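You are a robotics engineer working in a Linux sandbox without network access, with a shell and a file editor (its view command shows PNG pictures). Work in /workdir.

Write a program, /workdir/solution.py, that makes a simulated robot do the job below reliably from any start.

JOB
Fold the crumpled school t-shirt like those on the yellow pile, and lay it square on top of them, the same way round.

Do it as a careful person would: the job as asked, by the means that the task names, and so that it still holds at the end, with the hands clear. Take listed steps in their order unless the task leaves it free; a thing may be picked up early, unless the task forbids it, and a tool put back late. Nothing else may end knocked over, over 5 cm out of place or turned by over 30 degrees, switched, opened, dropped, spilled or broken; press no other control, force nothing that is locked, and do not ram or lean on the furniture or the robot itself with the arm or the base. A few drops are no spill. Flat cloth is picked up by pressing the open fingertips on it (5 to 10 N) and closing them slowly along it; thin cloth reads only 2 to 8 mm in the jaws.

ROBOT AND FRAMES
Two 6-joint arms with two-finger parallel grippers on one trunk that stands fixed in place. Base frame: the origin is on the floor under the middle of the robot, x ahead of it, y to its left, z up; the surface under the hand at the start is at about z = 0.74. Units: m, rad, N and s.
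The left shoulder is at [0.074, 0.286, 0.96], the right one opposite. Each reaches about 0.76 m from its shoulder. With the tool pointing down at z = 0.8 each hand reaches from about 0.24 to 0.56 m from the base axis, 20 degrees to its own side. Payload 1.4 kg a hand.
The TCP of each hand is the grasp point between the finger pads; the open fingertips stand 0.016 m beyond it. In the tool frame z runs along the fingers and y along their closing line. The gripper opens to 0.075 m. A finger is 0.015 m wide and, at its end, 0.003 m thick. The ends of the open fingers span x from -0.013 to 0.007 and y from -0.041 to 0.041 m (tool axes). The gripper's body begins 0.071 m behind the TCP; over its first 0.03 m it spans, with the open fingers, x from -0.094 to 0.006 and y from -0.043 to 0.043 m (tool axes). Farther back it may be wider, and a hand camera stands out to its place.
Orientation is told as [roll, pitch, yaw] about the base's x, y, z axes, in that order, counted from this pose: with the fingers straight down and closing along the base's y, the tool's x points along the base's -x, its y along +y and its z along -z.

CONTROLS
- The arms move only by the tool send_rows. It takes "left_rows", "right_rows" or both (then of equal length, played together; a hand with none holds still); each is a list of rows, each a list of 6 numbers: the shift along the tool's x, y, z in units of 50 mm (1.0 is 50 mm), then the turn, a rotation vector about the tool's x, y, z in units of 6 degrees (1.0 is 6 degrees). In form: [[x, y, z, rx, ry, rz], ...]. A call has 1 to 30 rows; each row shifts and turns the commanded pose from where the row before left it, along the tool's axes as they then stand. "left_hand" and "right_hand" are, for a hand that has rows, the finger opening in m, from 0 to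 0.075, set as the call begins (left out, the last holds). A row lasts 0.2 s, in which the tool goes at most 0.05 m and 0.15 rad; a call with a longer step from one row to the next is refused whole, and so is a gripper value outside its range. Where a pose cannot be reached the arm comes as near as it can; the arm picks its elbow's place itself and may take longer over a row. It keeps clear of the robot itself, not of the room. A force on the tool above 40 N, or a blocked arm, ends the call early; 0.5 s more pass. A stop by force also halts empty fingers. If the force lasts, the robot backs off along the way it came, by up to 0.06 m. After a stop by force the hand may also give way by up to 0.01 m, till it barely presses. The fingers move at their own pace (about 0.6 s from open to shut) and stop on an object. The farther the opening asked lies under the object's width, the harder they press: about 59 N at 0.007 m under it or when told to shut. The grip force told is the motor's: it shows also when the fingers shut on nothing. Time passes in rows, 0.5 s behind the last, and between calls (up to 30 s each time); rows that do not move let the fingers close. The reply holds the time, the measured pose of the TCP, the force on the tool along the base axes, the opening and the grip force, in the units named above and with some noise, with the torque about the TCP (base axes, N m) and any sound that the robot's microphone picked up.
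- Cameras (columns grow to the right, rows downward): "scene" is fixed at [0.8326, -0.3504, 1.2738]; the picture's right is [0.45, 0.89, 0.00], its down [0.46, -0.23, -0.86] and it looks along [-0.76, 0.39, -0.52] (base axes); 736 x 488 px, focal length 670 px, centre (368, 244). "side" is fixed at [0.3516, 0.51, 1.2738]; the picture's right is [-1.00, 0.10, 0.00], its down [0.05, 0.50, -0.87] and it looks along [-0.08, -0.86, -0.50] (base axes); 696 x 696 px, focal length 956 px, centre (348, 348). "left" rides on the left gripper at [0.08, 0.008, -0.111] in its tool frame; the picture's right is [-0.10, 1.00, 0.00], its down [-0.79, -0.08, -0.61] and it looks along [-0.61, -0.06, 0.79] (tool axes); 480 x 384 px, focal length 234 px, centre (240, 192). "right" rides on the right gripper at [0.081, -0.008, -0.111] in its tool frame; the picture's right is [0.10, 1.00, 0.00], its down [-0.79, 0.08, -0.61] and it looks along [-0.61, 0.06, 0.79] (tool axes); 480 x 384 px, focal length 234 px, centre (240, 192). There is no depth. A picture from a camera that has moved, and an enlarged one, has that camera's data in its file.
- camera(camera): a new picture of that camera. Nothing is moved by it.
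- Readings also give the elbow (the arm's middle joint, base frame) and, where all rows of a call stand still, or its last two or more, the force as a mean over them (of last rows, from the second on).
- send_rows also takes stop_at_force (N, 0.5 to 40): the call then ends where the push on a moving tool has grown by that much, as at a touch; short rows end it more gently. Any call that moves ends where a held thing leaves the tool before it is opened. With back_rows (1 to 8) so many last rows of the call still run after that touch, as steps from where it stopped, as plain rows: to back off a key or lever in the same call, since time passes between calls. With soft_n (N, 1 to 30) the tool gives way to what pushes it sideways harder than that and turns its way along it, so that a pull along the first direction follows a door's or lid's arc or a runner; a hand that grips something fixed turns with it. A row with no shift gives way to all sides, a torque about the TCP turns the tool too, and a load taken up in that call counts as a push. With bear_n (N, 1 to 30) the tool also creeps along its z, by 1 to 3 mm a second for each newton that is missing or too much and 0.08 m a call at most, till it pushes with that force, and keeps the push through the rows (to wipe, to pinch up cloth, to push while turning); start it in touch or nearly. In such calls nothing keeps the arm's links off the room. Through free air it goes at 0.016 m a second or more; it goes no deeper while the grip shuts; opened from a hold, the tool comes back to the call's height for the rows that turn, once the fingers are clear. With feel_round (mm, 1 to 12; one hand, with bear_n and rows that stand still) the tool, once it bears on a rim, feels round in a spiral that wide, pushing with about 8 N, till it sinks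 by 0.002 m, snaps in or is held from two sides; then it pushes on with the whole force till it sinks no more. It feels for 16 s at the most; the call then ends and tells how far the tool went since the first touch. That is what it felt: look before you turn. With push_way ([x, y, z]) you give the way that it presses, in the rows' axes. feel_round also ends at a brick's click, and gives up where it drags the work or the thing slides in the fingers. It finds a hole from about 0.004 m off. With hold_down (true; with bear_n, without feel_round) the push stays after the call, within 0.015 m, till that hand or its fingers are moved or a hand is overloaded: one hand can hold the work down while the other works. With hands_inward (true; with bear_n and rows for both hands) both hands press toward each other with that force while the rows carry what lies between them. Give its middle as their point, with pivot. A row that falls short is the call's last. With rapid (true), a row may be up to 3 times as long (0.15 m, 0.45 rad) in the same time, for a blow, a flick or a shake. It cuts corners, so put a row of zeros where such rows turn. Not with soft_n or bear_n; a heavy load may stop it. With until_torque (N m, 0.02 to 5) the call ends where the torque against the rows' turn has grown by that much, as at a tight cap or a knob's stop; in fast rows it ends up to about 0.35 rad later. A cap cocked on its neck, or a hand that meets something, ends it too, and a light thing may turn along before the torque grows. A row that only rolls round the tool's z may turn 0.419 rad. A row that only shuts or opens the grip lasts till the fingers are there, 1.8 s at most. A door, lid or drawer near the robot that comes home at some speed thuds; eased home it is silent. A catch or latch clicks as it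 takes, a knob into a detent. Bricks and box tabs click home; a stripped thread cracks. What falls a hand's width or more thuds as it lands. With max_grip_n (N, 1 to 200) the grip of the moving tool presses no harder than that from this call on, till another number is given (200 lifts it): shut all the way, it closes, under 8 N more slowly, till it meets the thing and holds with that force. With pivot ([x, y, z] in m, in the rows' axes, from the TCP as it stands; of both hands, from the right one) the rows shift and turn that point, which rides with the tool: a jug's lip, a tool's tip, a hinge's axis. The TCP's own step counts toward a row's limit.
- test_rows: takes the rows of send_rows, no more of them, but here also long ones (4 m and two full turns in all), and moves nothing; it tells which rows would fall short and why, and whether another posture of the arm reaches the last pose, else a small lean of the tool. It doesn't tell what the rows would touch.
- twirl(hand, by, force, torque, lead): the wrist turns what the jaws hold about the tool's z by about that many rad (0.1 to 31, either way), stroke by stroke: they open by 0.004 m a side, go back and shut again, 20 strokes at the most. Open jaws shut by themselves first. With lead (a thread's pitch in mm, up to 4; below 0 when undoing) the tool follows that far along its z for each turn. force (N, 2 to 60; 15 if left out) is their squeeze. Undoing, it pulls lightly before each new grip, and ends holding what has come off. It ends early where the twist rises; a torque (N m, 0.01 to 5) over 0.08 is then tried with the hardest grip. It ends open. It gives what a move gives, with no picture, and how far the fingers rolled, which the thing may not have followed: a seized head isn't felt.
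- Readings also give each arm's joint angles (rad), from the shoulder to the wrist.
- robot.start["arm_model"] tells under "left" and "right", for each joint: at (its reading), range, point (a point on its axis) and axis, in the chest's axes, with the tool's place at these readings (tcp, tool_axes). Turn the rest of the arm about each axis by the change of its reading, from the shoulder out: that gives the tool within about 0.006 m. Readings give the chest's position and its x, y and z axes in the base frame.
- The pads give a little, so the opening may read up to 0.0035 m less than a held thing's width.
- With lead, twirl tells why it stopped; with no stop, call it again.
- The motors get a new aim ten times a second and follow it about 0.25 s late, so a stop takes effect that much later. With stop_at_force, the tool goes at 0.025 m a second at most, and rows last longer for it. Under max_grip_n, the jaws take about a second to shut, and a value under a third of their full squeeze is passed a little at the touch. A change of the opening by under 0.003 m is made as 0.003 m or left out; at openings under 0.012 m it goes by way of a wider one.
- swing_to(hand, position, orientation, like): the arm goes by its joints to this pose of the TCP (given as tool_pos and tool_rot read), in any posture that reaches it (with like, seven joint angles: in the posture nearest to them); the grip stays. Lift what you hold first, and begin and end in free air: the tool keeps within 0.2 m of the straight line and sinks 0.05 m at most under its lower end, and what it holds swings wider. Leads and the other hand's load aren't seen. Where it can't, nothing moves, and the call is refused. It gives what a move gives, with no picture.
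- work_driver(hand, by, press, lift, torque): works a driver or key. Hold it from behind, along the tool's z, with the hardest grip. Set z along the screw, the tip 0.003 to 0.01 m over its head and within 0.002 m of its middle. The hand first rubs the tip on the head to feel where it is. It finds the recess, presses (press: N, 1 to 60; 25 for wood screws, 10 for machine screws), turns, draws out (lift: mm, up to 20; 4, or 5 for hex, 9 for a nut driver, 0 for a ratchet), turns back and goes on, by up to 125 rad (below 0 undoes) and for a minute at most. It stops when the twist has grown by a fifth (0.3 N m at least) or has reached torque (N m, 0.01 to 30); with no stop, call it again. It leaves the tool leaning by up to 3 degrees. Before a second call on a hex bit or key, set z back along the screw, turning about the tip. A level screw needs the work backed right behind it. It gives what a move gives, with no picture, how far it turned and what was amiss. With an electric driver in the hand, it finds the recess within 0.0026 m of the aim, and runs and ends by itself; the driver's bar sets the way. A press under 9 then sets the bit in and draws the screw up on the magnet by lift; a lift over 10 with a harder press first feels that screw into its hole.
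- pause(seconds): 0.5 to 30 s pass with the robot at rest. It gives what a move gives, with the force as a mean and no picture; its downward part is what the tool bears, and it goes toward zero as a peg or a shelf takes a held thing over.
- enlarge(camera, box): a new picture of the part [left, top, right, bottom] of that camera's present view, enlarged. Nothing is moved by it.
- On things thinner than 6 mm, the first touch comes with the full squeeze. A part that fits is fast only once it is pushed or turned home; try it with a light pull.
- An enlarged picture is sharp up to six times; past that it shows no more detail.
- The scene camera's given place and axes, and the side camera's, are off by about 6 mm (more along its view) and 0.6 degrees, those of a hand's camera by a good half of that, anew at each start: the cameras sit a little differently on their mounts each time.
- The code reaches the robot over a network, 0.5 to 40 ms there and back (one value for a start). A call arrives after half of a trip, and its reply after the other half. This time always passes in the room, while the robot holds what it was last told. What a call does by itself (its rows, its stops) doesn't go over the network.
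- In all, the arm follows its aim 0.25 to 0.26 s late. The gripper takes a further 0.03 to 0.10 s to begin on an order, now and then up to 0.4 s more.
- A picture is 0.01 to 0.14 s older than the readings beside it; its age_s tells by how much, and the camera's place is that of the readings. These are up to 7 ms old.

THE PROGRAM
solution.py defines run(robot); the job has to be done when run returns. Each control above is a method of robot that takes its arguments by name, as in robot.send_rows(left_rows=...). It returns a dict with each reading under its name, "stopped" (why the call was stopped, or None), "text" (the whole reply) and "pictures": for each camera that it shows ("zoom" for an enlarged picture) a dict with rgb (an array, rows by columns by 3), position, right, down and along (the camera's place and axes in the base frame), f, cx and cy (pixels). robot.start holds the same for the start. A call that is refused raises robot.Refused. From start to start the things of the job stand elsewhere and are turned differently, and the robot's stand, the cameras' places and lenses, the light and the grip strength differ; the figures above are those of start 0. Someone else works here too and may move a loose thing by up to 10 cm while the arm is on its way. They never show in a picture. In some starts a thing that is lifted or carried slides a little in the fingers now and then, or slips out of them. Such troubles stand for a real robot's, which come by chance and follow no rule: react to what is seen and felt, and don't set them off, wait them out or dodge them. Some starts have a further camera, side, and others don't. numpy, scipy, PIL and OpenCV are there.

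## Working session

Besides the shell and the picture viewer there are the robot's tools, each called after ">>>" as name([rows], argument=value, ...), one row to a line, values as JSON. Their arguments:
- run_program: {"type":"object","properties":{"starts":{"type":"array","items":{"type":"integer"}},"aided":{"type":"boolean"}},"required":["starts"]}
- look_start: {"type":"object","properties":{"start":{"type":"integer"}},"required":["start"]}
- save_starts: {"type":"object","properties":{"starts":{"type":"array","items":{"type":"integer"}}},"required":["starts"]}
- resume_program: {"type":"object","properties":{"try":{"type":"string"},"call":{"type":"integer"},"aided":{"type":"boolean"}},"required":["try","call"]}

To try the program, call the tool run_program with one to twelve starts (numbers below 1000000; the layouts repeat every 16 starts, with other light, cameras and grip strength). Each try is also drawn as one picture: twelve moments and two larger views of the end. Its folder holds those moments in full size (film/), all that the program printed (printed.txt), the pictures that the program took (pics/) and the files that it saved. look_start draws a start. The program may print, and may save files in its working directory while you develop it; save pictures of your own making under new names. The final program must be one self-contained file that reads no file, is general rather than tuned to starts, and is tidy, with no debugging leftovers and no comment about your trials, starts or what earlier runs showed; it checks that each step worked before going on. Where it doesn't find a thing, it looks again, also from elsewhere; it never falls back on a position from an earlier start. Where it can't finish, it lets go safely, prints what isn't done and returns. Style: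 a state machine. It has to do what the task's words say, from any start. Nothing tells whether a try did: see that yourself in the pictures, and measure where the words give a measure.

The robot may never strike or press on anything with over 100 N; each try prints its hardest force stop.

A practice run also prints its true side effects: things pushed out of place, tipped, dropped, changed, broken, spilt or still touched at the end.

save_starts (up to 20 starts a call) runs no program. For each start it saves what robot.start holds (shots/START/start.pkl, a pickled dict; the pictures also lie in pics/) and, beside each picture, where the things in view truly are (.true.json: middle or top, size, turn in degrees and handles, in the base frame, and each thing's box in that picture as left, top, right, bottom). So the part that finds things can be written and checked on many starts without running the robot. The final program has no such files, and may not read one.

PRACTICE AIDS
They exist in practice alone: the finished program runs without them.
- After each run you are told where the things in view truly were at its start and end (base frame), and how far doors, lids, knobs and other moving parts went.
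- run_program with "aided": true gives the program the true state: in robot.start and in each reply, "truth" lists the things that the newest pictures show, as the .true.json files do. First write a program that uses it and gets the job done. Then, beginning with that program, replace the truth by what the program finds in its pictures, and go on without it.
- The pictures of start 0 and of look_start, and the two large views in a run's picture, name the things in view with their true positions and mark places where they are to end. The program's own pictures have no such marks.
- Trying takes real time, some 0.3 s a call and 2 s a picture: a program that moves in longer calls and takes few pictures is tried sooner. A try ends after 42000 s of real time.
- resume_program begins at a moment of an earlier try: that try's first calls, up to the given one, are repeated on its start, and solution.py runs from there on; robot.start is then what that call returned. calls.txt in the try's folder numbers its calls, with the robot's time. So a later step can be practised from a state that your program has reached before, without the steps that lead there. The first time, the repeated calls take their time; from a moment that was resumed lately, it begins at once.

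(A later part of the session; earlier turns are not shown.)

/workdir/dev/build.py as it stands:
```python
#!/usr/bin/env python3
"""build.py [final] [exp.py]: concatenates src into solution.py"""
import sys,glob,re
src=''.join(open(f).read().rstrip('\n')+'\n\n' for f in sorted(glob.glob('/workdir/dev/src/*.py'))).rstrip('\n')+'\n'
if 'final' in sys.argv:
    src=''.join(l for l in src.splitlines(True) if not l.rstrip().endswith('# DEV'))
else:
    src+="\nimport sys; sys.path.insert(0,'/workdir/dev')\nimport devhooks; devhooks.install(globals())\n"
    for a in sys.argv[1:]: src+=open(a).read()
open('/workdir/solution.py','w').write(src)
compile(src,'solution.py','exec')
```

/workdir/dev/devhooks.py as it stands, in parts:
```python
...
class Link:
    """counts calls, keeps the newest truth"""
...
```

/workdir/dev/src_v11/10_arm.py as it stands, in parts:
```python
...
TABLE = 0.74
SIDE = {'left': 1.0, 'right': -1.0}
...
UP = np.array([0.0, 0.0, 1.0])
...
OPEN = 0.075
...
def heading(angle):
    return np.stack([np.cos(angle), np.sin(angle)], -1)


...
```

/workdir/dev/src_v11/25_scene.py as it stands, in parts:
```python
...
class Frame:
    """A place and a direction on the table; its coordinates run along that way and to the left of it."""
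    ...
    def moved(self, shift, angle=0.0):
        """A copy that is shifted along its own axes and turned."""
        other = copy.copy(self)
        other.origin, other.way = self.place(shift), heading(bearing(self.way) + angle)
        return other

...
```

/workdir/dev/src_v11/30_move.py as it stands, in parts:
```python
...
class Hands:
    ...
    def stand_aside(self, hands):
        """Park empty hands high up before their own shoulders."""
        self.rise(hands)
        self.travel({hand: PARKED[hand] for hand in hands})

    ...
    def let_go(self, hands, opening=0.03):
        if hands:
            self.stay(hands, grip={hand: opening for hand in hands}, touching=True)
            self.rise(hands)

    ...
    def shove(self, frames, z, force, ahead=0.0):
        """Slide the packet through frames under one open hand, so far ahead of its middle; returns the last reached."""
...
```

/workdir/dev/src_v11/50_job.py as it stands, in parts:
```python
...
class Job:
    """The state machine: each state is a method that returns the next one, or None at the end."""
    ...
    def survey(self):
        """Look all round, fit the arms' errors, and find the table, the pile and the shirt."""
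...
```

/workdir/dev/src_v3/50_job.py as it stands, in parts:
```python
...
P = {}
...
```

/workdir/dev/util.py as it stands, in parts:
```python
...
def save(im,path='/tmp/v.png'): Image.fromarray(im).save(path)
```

```bash
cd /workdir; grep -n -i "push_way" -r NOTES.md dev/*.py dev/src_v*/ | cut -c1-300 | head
```

```text
dev/src_v1/30_move.py:227:            self.stay([hand], 3, bear_n=force, push_way=way, touching=True)
dev/src_v1/30_move.py:228:            self.stay([hand], 3, grip={hand: 0.0}, bear_n=force, push_way=way, touching=True)
dev/src_v2/30_move.py:254:            self.stay([hand], 2, bear_n=force, push_way=way, touching=True)
dev/src_v2/30_move.py:255:            self.stay([hand], grip={hand: 0.0}, bear_n=force, push_way=way, touching=True)
```

```bash
cd /workdir; sed -n 215,232p dev/src_v1/30_move.py; grep -l push_way runs/*/log.txt runs/*/printed.txt 2>/dev/null | head -5; grep -h push_way runs/009*/log.txt 2>/dev/null | cut -c1-220 | head -12; ls runs | cut -d_ -f1 | uniq | tr '\n' ' '
```

```text
        order = order[(slack[order] > 0) & (cost[order] < 20)]
        return R[order], q[order], cost[order]

    def pinch(self, grasps, opening=0.04, force=6, z=TABLE, top=0.025):
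        """Press open fingertips on the cloth at each (spot, axes) and close them along it."""
        self.rise(list(grasps))
        above = {hand: self.arms[hand].solve(at(spot, z + 0.07), R)[0] for hand, (spot, R) in grasps.items()}
        self.travel(above, grip={hand: opening for hand in grasps})
        self.glide({hand: ([at(spot, z + top), at(spot, z + 0.007)], [R, R]) for hand, (spot, R) in grasps.items()},
                   step=0.025, touching=True)
        for hand, (spot, R) in grasps.items():
            way = (R.T @ -UP).tolist()
            self.stay([hand], 3, bear_n=force, push_way=way, touching=True)
            self.stay([hand], 3, grip={hand: 0.0}, bear_n=force, push_way=way, touching=True)
            arm = self.arms[hand]
            arm.aim = at(arm.aim[0], arm.read[0][2] - 0.001 * force), arm.aim[1]
            arm.holding = arm.width > 0.0008
        if not all(self.arms[hand].holding for hand in grasps):
runs/009_start0/log.txt
runs/009_start1/log.txt
runs/009_start10/log.txt
runs/009_start12/log.txt
runs/009_start15/log.txt
   28 29.1s dt1.2 real64 l n3 tip[0.356 0.01  0.745] lag[ 1. -1. -2.] F[-0.7, 0.6, 7.4] w0.0399 ['bear_n', 'push_way'] 
   29 30.4s dt1.3 real93 l n3 tip[0.356 0.009 0.745] lag[ 1. -2. -2.] F[-0.5, 1.2, 7.9] w0.0034 ['bear_n', 'push_way', 'left_hand'] 
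   40 49.2s dt1.1 real42 l n3 tip[ 0.42  -0.066  0.747] lag[ 0. -1.  0.] F[-2.8, 2.2, 6.2] w0.0403 ['bear_n', 'push_way'] 
   41 55.2s dt6.0 real210 l n3 tip[ 0.425 -0.067  0.747] lag[ 5. -3.  0.] F[1.4, -1.1, 7.5] w0.0046 ['bear_n', 'push_way', 'left_hand'] 
   49 70.6s dt1.1 real28 r n3 tip[ 0.392 -0.073  0.743] lag[-0.  1. -4.] F[-1.2, -1.5, 4.5] w0.0399 ['bear_n', 'push_way'] 
   50 76.5s dt5.9 real215 r n3 tip[ 0.39  -0.073  0.743] lag[-2.  1. -4.] F[-1.8, 0.0, 7.9] w0.003 ['bear_n', 'push_way', 'right_hand'] 
   66 99.6s dt1.1 real45 l n3 tip[0.197 0.175 0.745] lag[-4.  2. -3.] F[2.3, -2.3, 10.3] w0.0399 ['bear_n', 'push_way'] 
   67 102.0s dt2.4 real102 l n3 tip[0.193 0.178 0.744] lag[-8.  5. -3.] F[1.4, 0.3, 11.0] w0.0049 ['bear_n', 'push_way', 'left_hand'] 
   68 103.1s dt1.1 real51 r n3 tip[ 0.272 -0.164  0.745] lag[-1. -1. -2.] F[-2.0, -0.2, 7.4] w0.0395 ['bear_n', 'push_way'] 
   69 105.6s dt2.5 real111 r n3 tip[ 0.271 -0.165  0.745] lag[-2. -2. -2.] F[-0.8, 0.3, 8.6] w0.0038 ['bear_n', 'push_way', 'right_hand'] 
   80 124.0s dt1.1 real25 l n3 tip[ 0.456 -0.012  0.744] lag[-0.  0. -3.] F[-6.3, 5.1, 8.4] w0.0395 ['bear_n', 'push_way'] 
   81 126.4s dt2.4 real61 l n3 tip[ 0.457 -0.016  0.744] lag[ 1. -4. -3.] F[4.6, -4.6, 9.6] w0.003 ['bear_n', 'push_way', 'left_hand'] 
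003 004 005 006 007 008 009 010 011 012 013 014 015 016 017 018 019 020 021 022 023 024 025 026 027 028 029 030 031 032 033 034 035 036 037 
```

```bash
cd /workdir; python dev/tops.py 037 98 30 170; cp /tmp/v.png /tmp/a.png; python dev/tops.py 037 104 30 290; python - <<'EOF'
from PIL import Image
a,b=Image.open('/tmp/a.png'),Image.open('/tmp/v.png'); o=Image.new('RGB',(a.width,a.height+b.height)); o.paste(a,(0,0)); o.paste(b,(0,a.height)); o.save('/tmp/v.png')
EOF
```

```text
10 (1925, 426)
21 (1925, 639)
```

View /tmp/v.png

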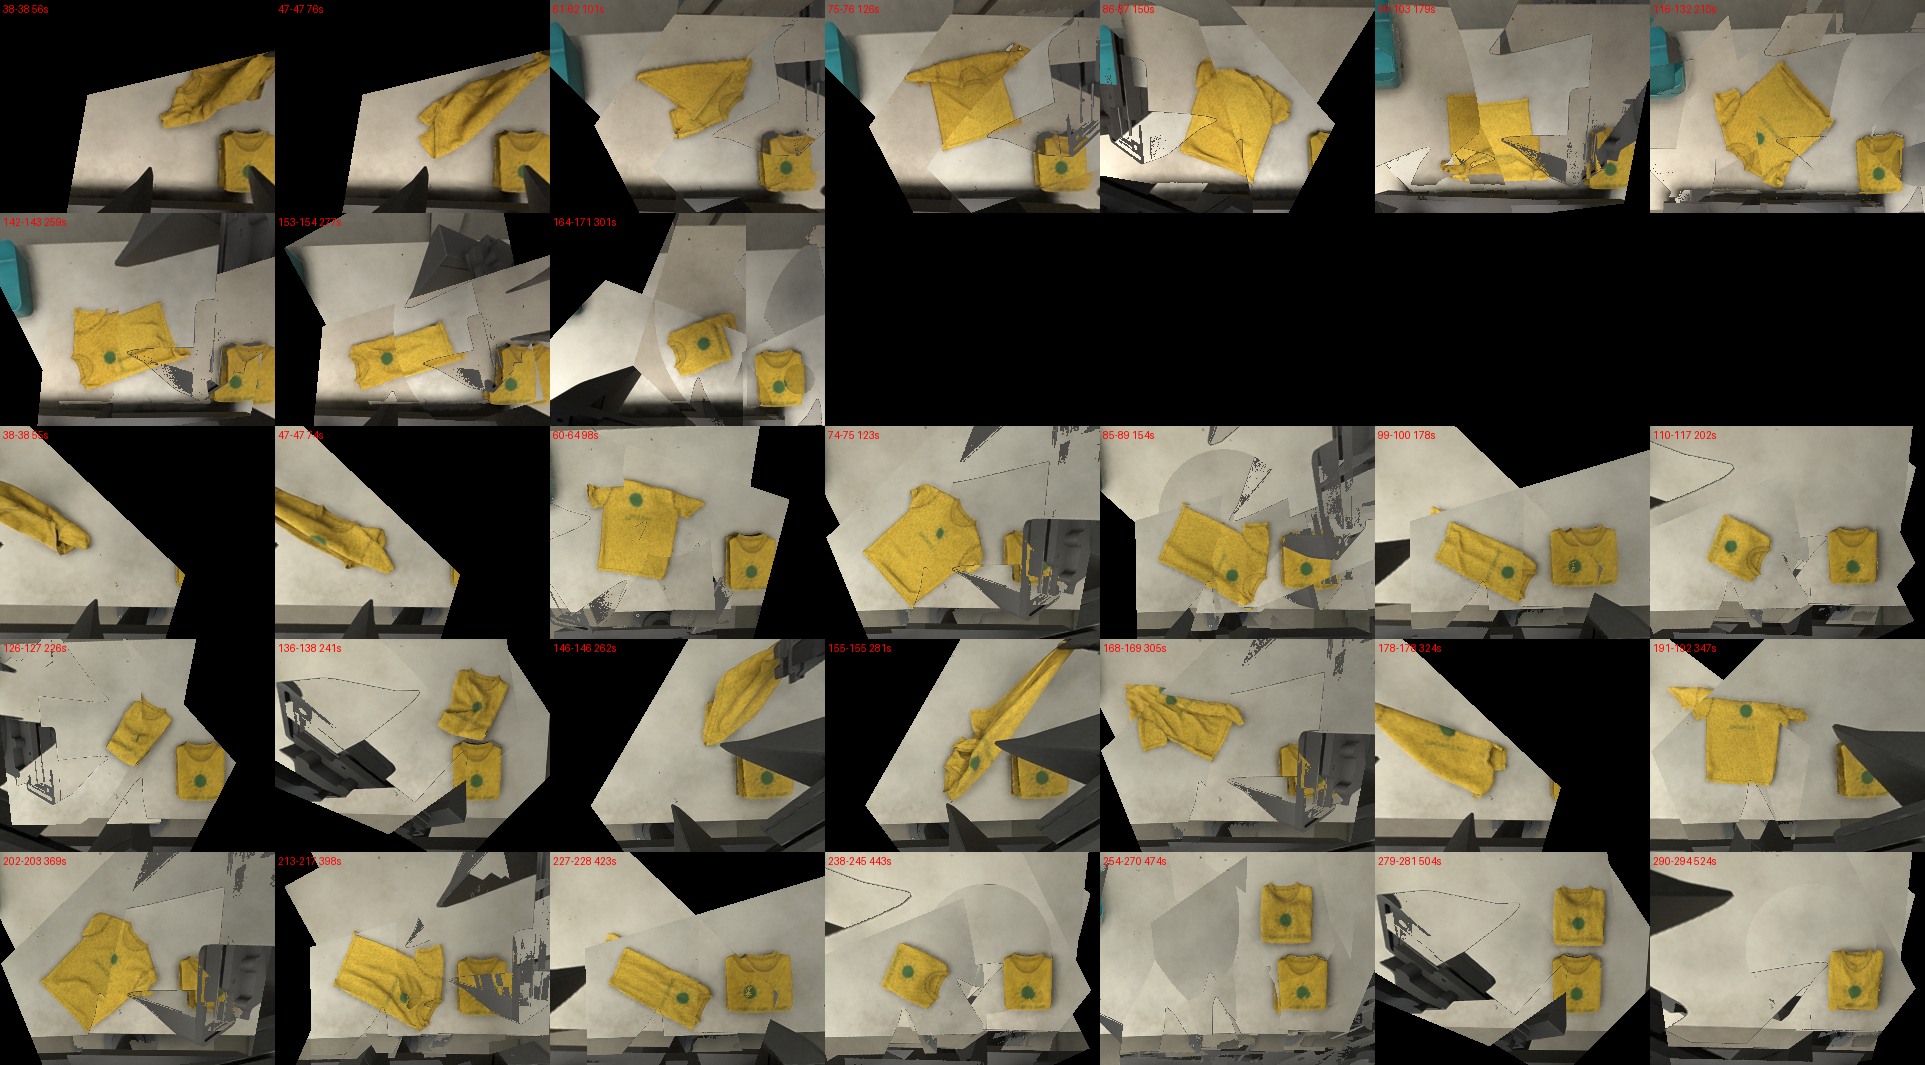

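```bash
cd /workdir; i=0; for a in "96 70 175 -0.7 0.4" "106 70 200 -0.85 0.25" "107 70 200 -0.7 0.4" "124 70 240 -0.5 0.6"; do python dev/tops.py 037 $a; cp /tmp/v.png /tmp/a$i.png; i=$((i+1)); done; python - <<'EOF'
from PIL import Image
A=[Image.open(f'/tmp/a{i}.png') for i in range(4)]; o=Image.new('RGB',(A[0].width,sum(a.height for a in A))); y=0
for a in A: o.paste(a,(0,y)); y+=a.height
o.save('/tmp/v.png')
EOF
awk '$1>=104 && $1<=117 {printf "%s:%s%s ", $1,$2,($4=="camera"?"c":"")}' runs/037_start98/calls.txt; echo;  awk '$1>=245 && $1<=255 {printf "%s:%s%s ", $1,$2,($4=="camera"?"c":"")}' runs/037_start104/calls.txt; echo; awk '$1>=433 && $1<=443 {printf "%s:%s%s ", $1,$2,($4=="camera"?"c":"")}' runs/037_start99/calls.txt
```

```text
8 (1925, 426)
10 (1925, 426)
10 (1925, 426)
14 (1925, 426)
104:184.4 105:185.5 106:186.5 107:187.4 108:189.4 109:194.2 110:199.8 111:200.9 112:202.2 113:203.4 114:206.7 115:209.7 116:209.7c 117:214.3 
245:450.9c 246:455.6 247:456.8 248:457.7 249:464.3 250:466.6 251:467.3 252:471.2 253:474.1 254:474.2c 255:476.1 
433:803.8c 434:806.8 435:807.9 436:808.8 437:810.5 438:811.6 439:812.7 440:813.8 441:815.6 442:817.8 443:817.8c 
```

View /tmp/v.png

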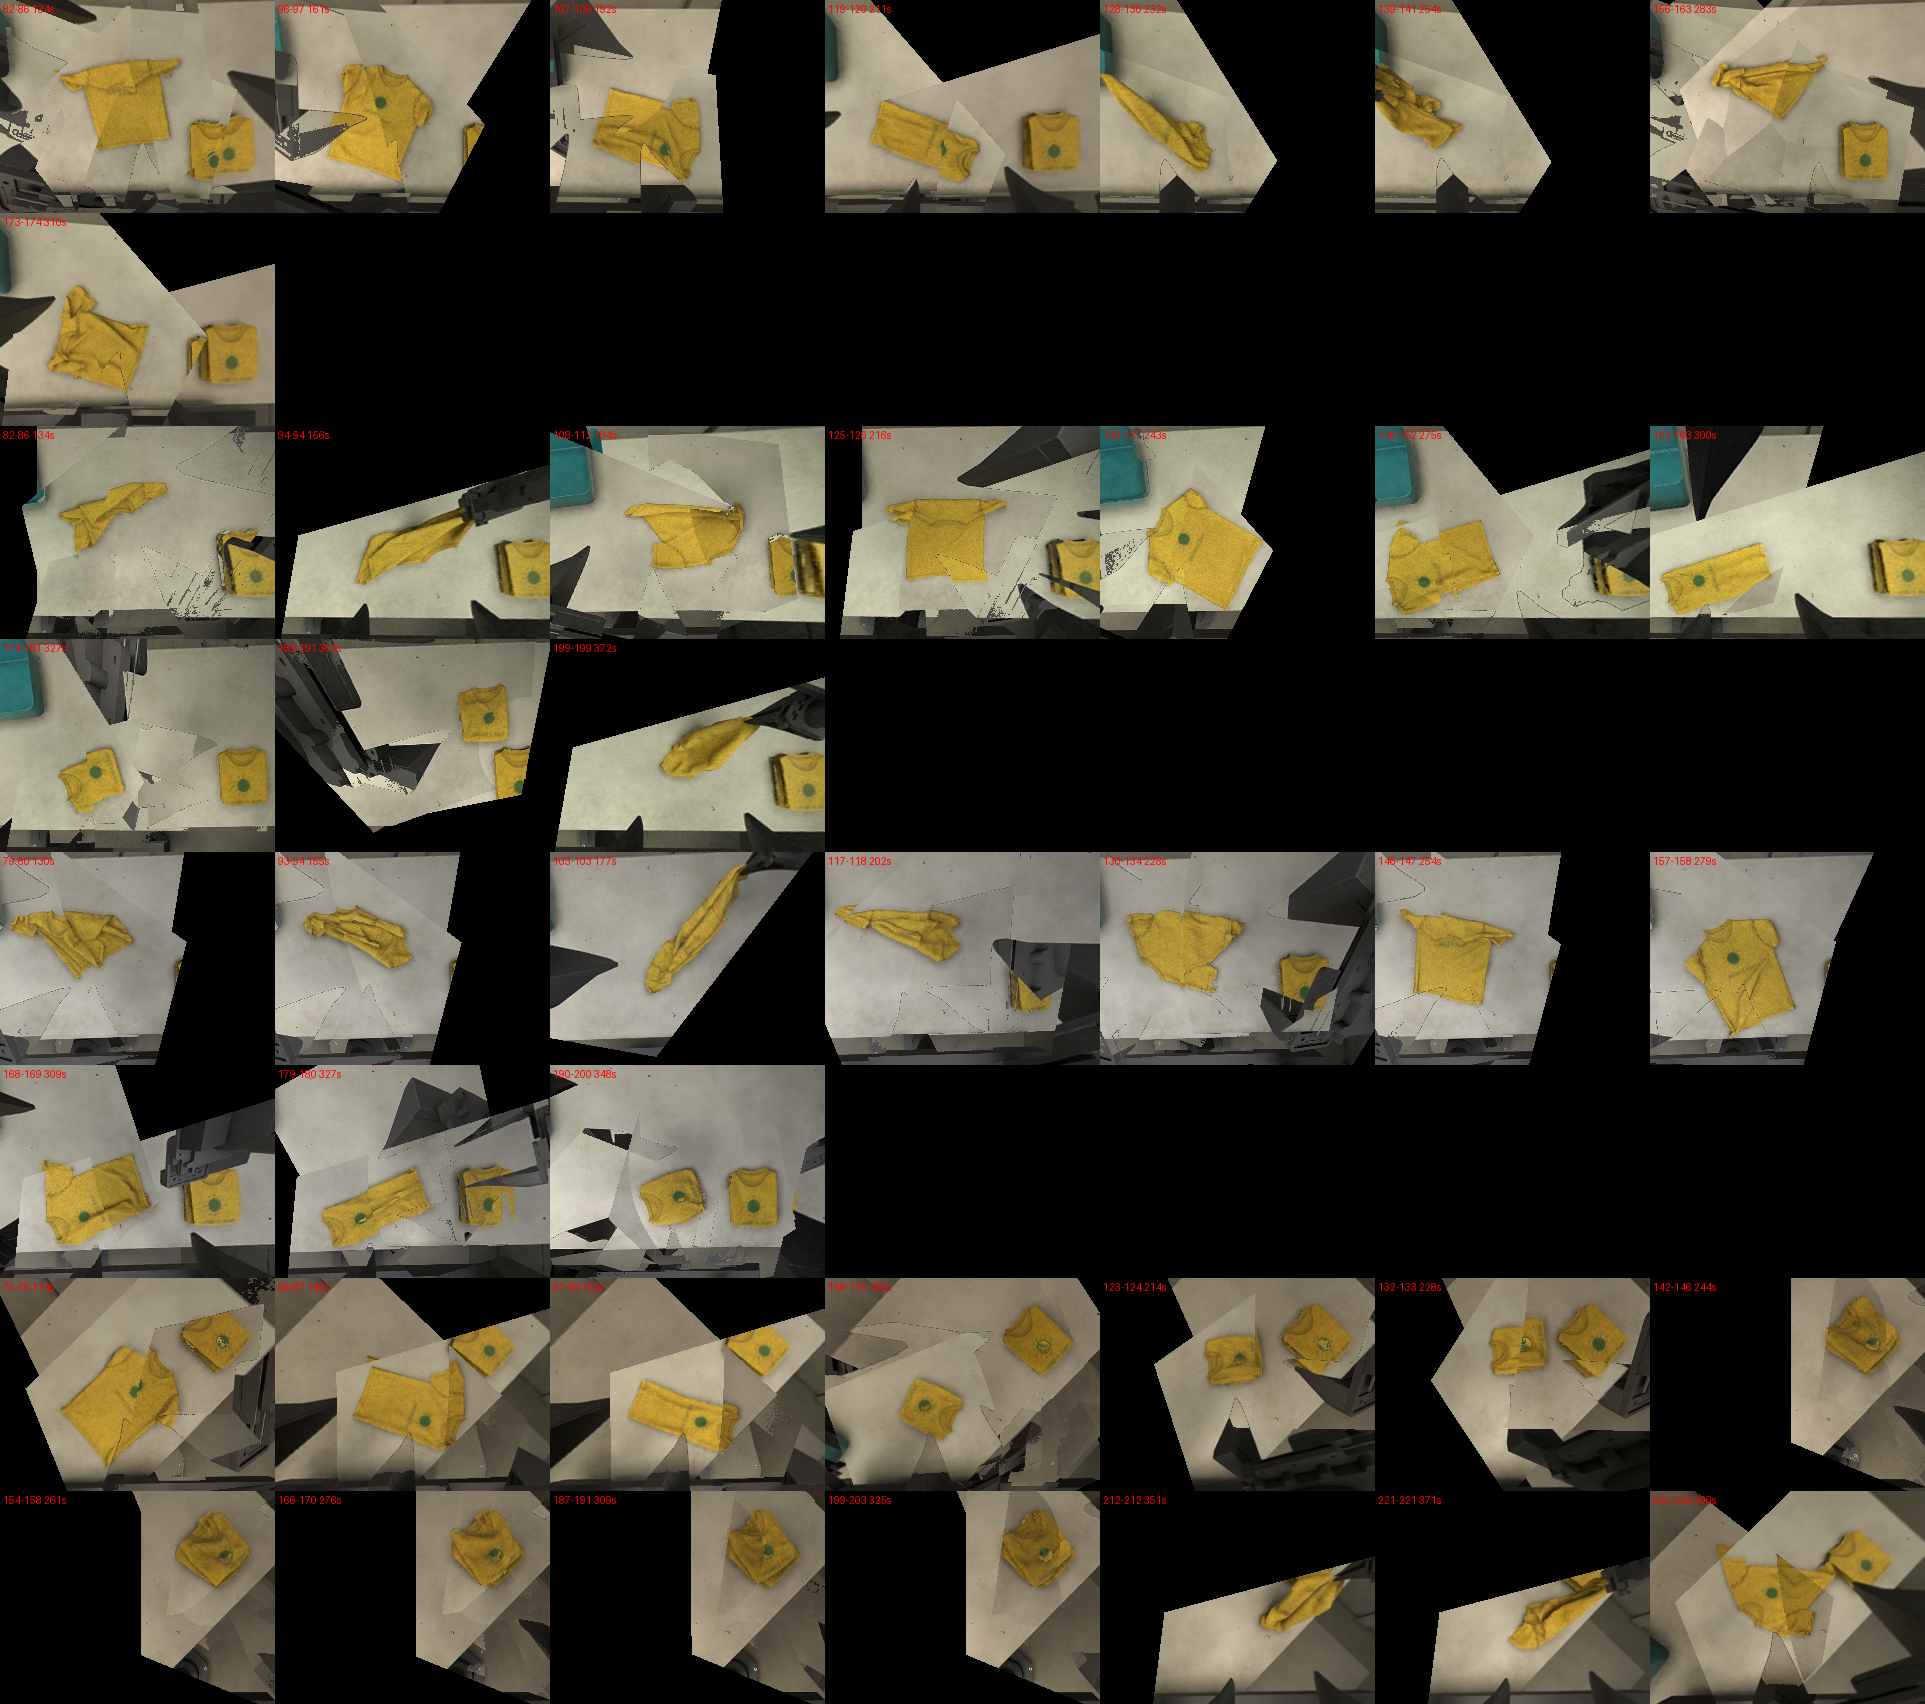

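```bash
cd /workdir; cat > dev/exp3.py <<'EOF'
def run(robot):
    import os, traceback
    start=int(os.path.basename(os.getcwd()).split('start')[-1]); mode=(start//16)%4
    link=devhooks.Link(robot); job=Job(link); job.survey(); hands=job.hands
    old=hands.send
    def send(aims,grip=None,touching=False,**o):
        if 'bear_n' in o and mode:
            (hand,(P,A)),=aims.items(); n=len(P); size=30 if mode==1 else 6
            if mode==3 and n>2: o.pop('bear_n'); return old(aims,grip,touching,**o)
            for i in range(0,n,size):
                old({hand:(P[i:i+size],A[i:i+size])},grip,touching,push_way=(hands[hand].aim[1].T@-UP).tolist(),**o)
            return n
        return old(aims,grip,touching,**o)
    hands.send=send
    F=lambda x,y,a: Frame((x,y),heading(a))
    cases=[(F(.668,-.668,.18),(-.007,.011),-.23),(F(.689,-.682,.29),(-.02,.031),-.36),(F(.68,-.66,.0),(-.04,.02),0),(F(.66,-.55,.0),(0,-.12),0),(F(.64,-.12,1.9),(-.5,.1),-1.9)]
    for f,shift,a in cases:
        try: hands.shove([f.moved(s*np.array(shift),s*a) for s in np.linspace(0,1,7)],TABLE,7)
        except Setback as e:
            devhooks.log('SETBACK',e)
            try: hands.let_go(list(SIDE),OPEN)
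            except Setback as e: devhooks.log('SETBACK',e)
    hands.stand_aside(list(SIDE))
EOF
python dev/build.py dev/exp3.py
```

```text
(no output)
```

>>> run_program(starts=[5,21,37,53,69,85], aided=true)

```text
start 5: the program ran to its end; ended at 92 s after 73 calls; force stops 2, the hardest at 47 N; side effects: none; picture: runs/038_start5/film.png
truly, at the start (base frame, m): yellow school t-shirt middle [0.5, -0.33, 0.77], its own corners (two of the hem, then the upper outer ends) [[0.464, -0.323, 0.741], [0.465, -0.264, 0.742], [0.452, -0.303, 0.763], [0.533, -0.325, 0.741]], the middle of its top edge [0.524, -0.262, 0.743], 21% lying open; folded school t-shirt middle [0.405, -0.665, 0.771], turned -89.0 degrees; folded school t-shirt middle [0.415, -0.66, 0.75], turned -91.0 degrees
truly, at the end (base frame, m): yellow school t-shirt middle [0.498, -0.342, 0.767], its own corners (two of the hem, then the upper outer ends) [[0.464, -0.323, 0.741], [0.473, -0.266, 0.745], [0.454, -0.304, 0.762], [0.536, -0.343, 0.741]], the middle of its top edge [0.538, -0.28, 0.745], 20% lying open; folded school t-shirt middle [0.405, -0.665, 0.771], turned -89.0 degrees; folded school t-shirt middle [0.415, -0.66, 0.75], turned -91.0 degrees

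start 21: the program ran to its end; ended at 85 s after 67 calls; force stops 1, the hardest at 45 N; side effects: none; picture: runs/038_start21/film.png
truly, at the start (base frame, m): yellow school t-shirt middle [0.5, -0.33, 0.77], its own corners (two of the hem, then the upper outer ends) [[0.464, -0.323, 0.741], [0.465, -0.264, 0.742], [0.452, -0.303, 0.763], [0.533, -0.325, 0.741]], the middle of its top edge [0.524, -0.262, 0.743], 21% lying open; folded school t-shirt middle [0.405, -0.665, 0.771], turned -89.0 degrees; folded school t-shirt middle [0.415, -0.66, 0.75], turned -91.0 degrees
truly, at the end (base frame, m): yellow school t-shirt middle [0.498, -0.338, 0.768], its own corners (two of the hem, then the upper outer ends) [[0.464, -0.323, 0.742], [0.468, -0.265, 0.744], [0.451, -0.304, 0.763], [0.535, -0.335, 0.741]], the middle of its top edge [0.533, -0.272, 0.745], 20% lying open; folded school t-shirt middle [0.405, -0.665, 0.771], turned -89.0 degrees; folded school t-shirt middle [0.415, -0.66, 0.75], turned -91.0 degrees

start 37: the program ran to its end; ended at 89 s after 71 calls; force stops 1, the hardest at 40 N; side effects: none; picture: runs/038_start37/film.png
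truly, at the start (base frame, m): yellow school t-shirt middle [0.499, -0.33, 0.77], its own corners (two of the hem, then the upper outer ends) [[0.463, -0.323, 0.741], [0.465, -0.264, 0.742], [0.451, -0.304, 0.763], [0.533, -0.325, 0.741]], the middle of its top edge [0.524, -0.262, 0.743], 21% lying open; folded school t-shirt middle [0.405, -0.665, 0.771], turned -89.0 degrees; folded school t-shirt middle [0.415, -0.661, 0.75], turned -91.0 degrees
truly, at the end (base frame, m): yellow school t-shirt middle [0.498, -0.341, 0.767], its own corners (two of the hem, then the upper outer ends) [[0.463, -0.323, 0.742], [0.47, -0.266, 0.745], [0.451, -0.304, 0.762], [0.536, -0.338, 0.741]], the middle of its top edge [0.536, -0.277, 0.745], 20% lying open; folded school t-shirt middle [0.405, -0.665, 0.771], turned -89.0 degrees; folded school t-shirt middle [0.415, -0.661, 0.75], turned -91.0 degrees

start 53: the program crashed; ended at 32 s after 33 calls; force stops 0; side effects: none; picture: runs/038_start53/film.png
truly, at the start (base frame, m): yellow school t-shirt middle [0.499, -0.33, 0.77], its own corners (two of the hem, then the upper outer ends) [[0.463, -0.323, 0.741], [0.465, -0.264, 0.742], [0.451, -0.304, 0.763], [0.533, -0.325, 0.741]], the middle of its top edge [0.524, -0.262, 0.743], 21% lying open; folded school t-shirt middle [0.405, -0.665, 0.771], turned -89.0 degrees; folded school t-shirt middle [0.415, -0.661, 0.75], turned -91.0 degrees
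truly, at the end (base frame, m): yellow school t-shirt middle [0.499, -0.33, 0.77], its own corners (two of the hem, then the upper outer ends) [[0.463, -0.323, 0.741], [0.465, -0.264, 0.742], [0.451, -0.304, 0.763], [0.533, -0.325, 0.741]], the middle of its top edge [0.524, -0.262, 0.743], 21% lying open
Traceback (most recent call last):
  File "solution.py", line 2016, in run
    link=devhooks.Link(robot); job=Job(link); job.survey(); hands=job.hands
                                              ~~~~~~~~~~^^
  File "solution.py", line 1466, in survey
    raise Setback('no pile is in sight')
<run_path>.Setback: no pile is in sight

start 69: the program ran to its end; ended at 83 s after 64 calls; force stops 0; side effects: none; picture: runs/038_start69/film.png
truly, at the start (base frame, m): yellow school t-shirt middle [0.5, -0.33, 0.77], its own corners (two of the hem, then the upper outer ends) [[0.464, -0.323, 0.741], [0.465, -0.264, 0.742], [0.452, -0.303, 0.763], [0.533, -0.325, 0.741]], the middle of its top edge [0.524, -0.262, 0.743], 21% lying open; folded school t-shirt middle [0.405, -0.665, 0.771], turned -89.0 degrees
truly, at the end (base frame, m): yellow school t-shirt middle [0.498, -0.34, 0.767], its own corners (two of the hem, then the upper outer ends) [[0.464, -0.323, 0.742], [0.47, -0.265, 0.745], [0.452, -0.304, 0.762], [0.535, -0.337, 0.741]], the middle of its top edge [0.536, -0.274, 0.745], 20% lying open; folded school t-shirt middle [0.405, -0.665, 0.771], turned -89.0 degrees; folded school t-shirt middle [0.415, -0.66, 0.75], turned -91.0 degrees

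start 85: the program ran to its end; ended at 83 s after 64 calls; force stops 2, the hardest at 44 N; side effects: none; picture: runs/038_start85/film.png
truly, at the start (base frame, m): yellow school t-shirt middle [0.5, -0.33, 0.77], its own corners (two of the hem, then the upper outer ends) [[0.464, -0.323, 0.741], [0.465, -0.264, 0.742], [0.452, -0.303, 0.763], [0.533, -0.325, 0.741]], the middle of its top edge [0.524, -0.262, 0.743], 21% lying open; folded school t-shirt middle [0.405, -0.665, 0.771], turned -89.0 degrees; folded school t-shirt middle [0.415, -0.66, 0.75], turned -91.0 degrees
truly, at the end (base frame, m): yellow school t-shirt middle [0.498, -0.34, 0.767], its own corners (two of the hem, then the upper outer ends) [[0.464, -0.323, 0.742], [0.469, -0.265, 0.745], [0.451, -0.304, 0.762], [0.536, -0.338, 0.741]], the middle of its top edge [0.536, -0.276, 0.745], 20% lying open; folded school t-shirt middle [0.405, -0.665, 0.771], turned -89.0 degrees; folded school t-shirt middle [0.415, -0.66, 0.75], turned -91.0 degrees
```

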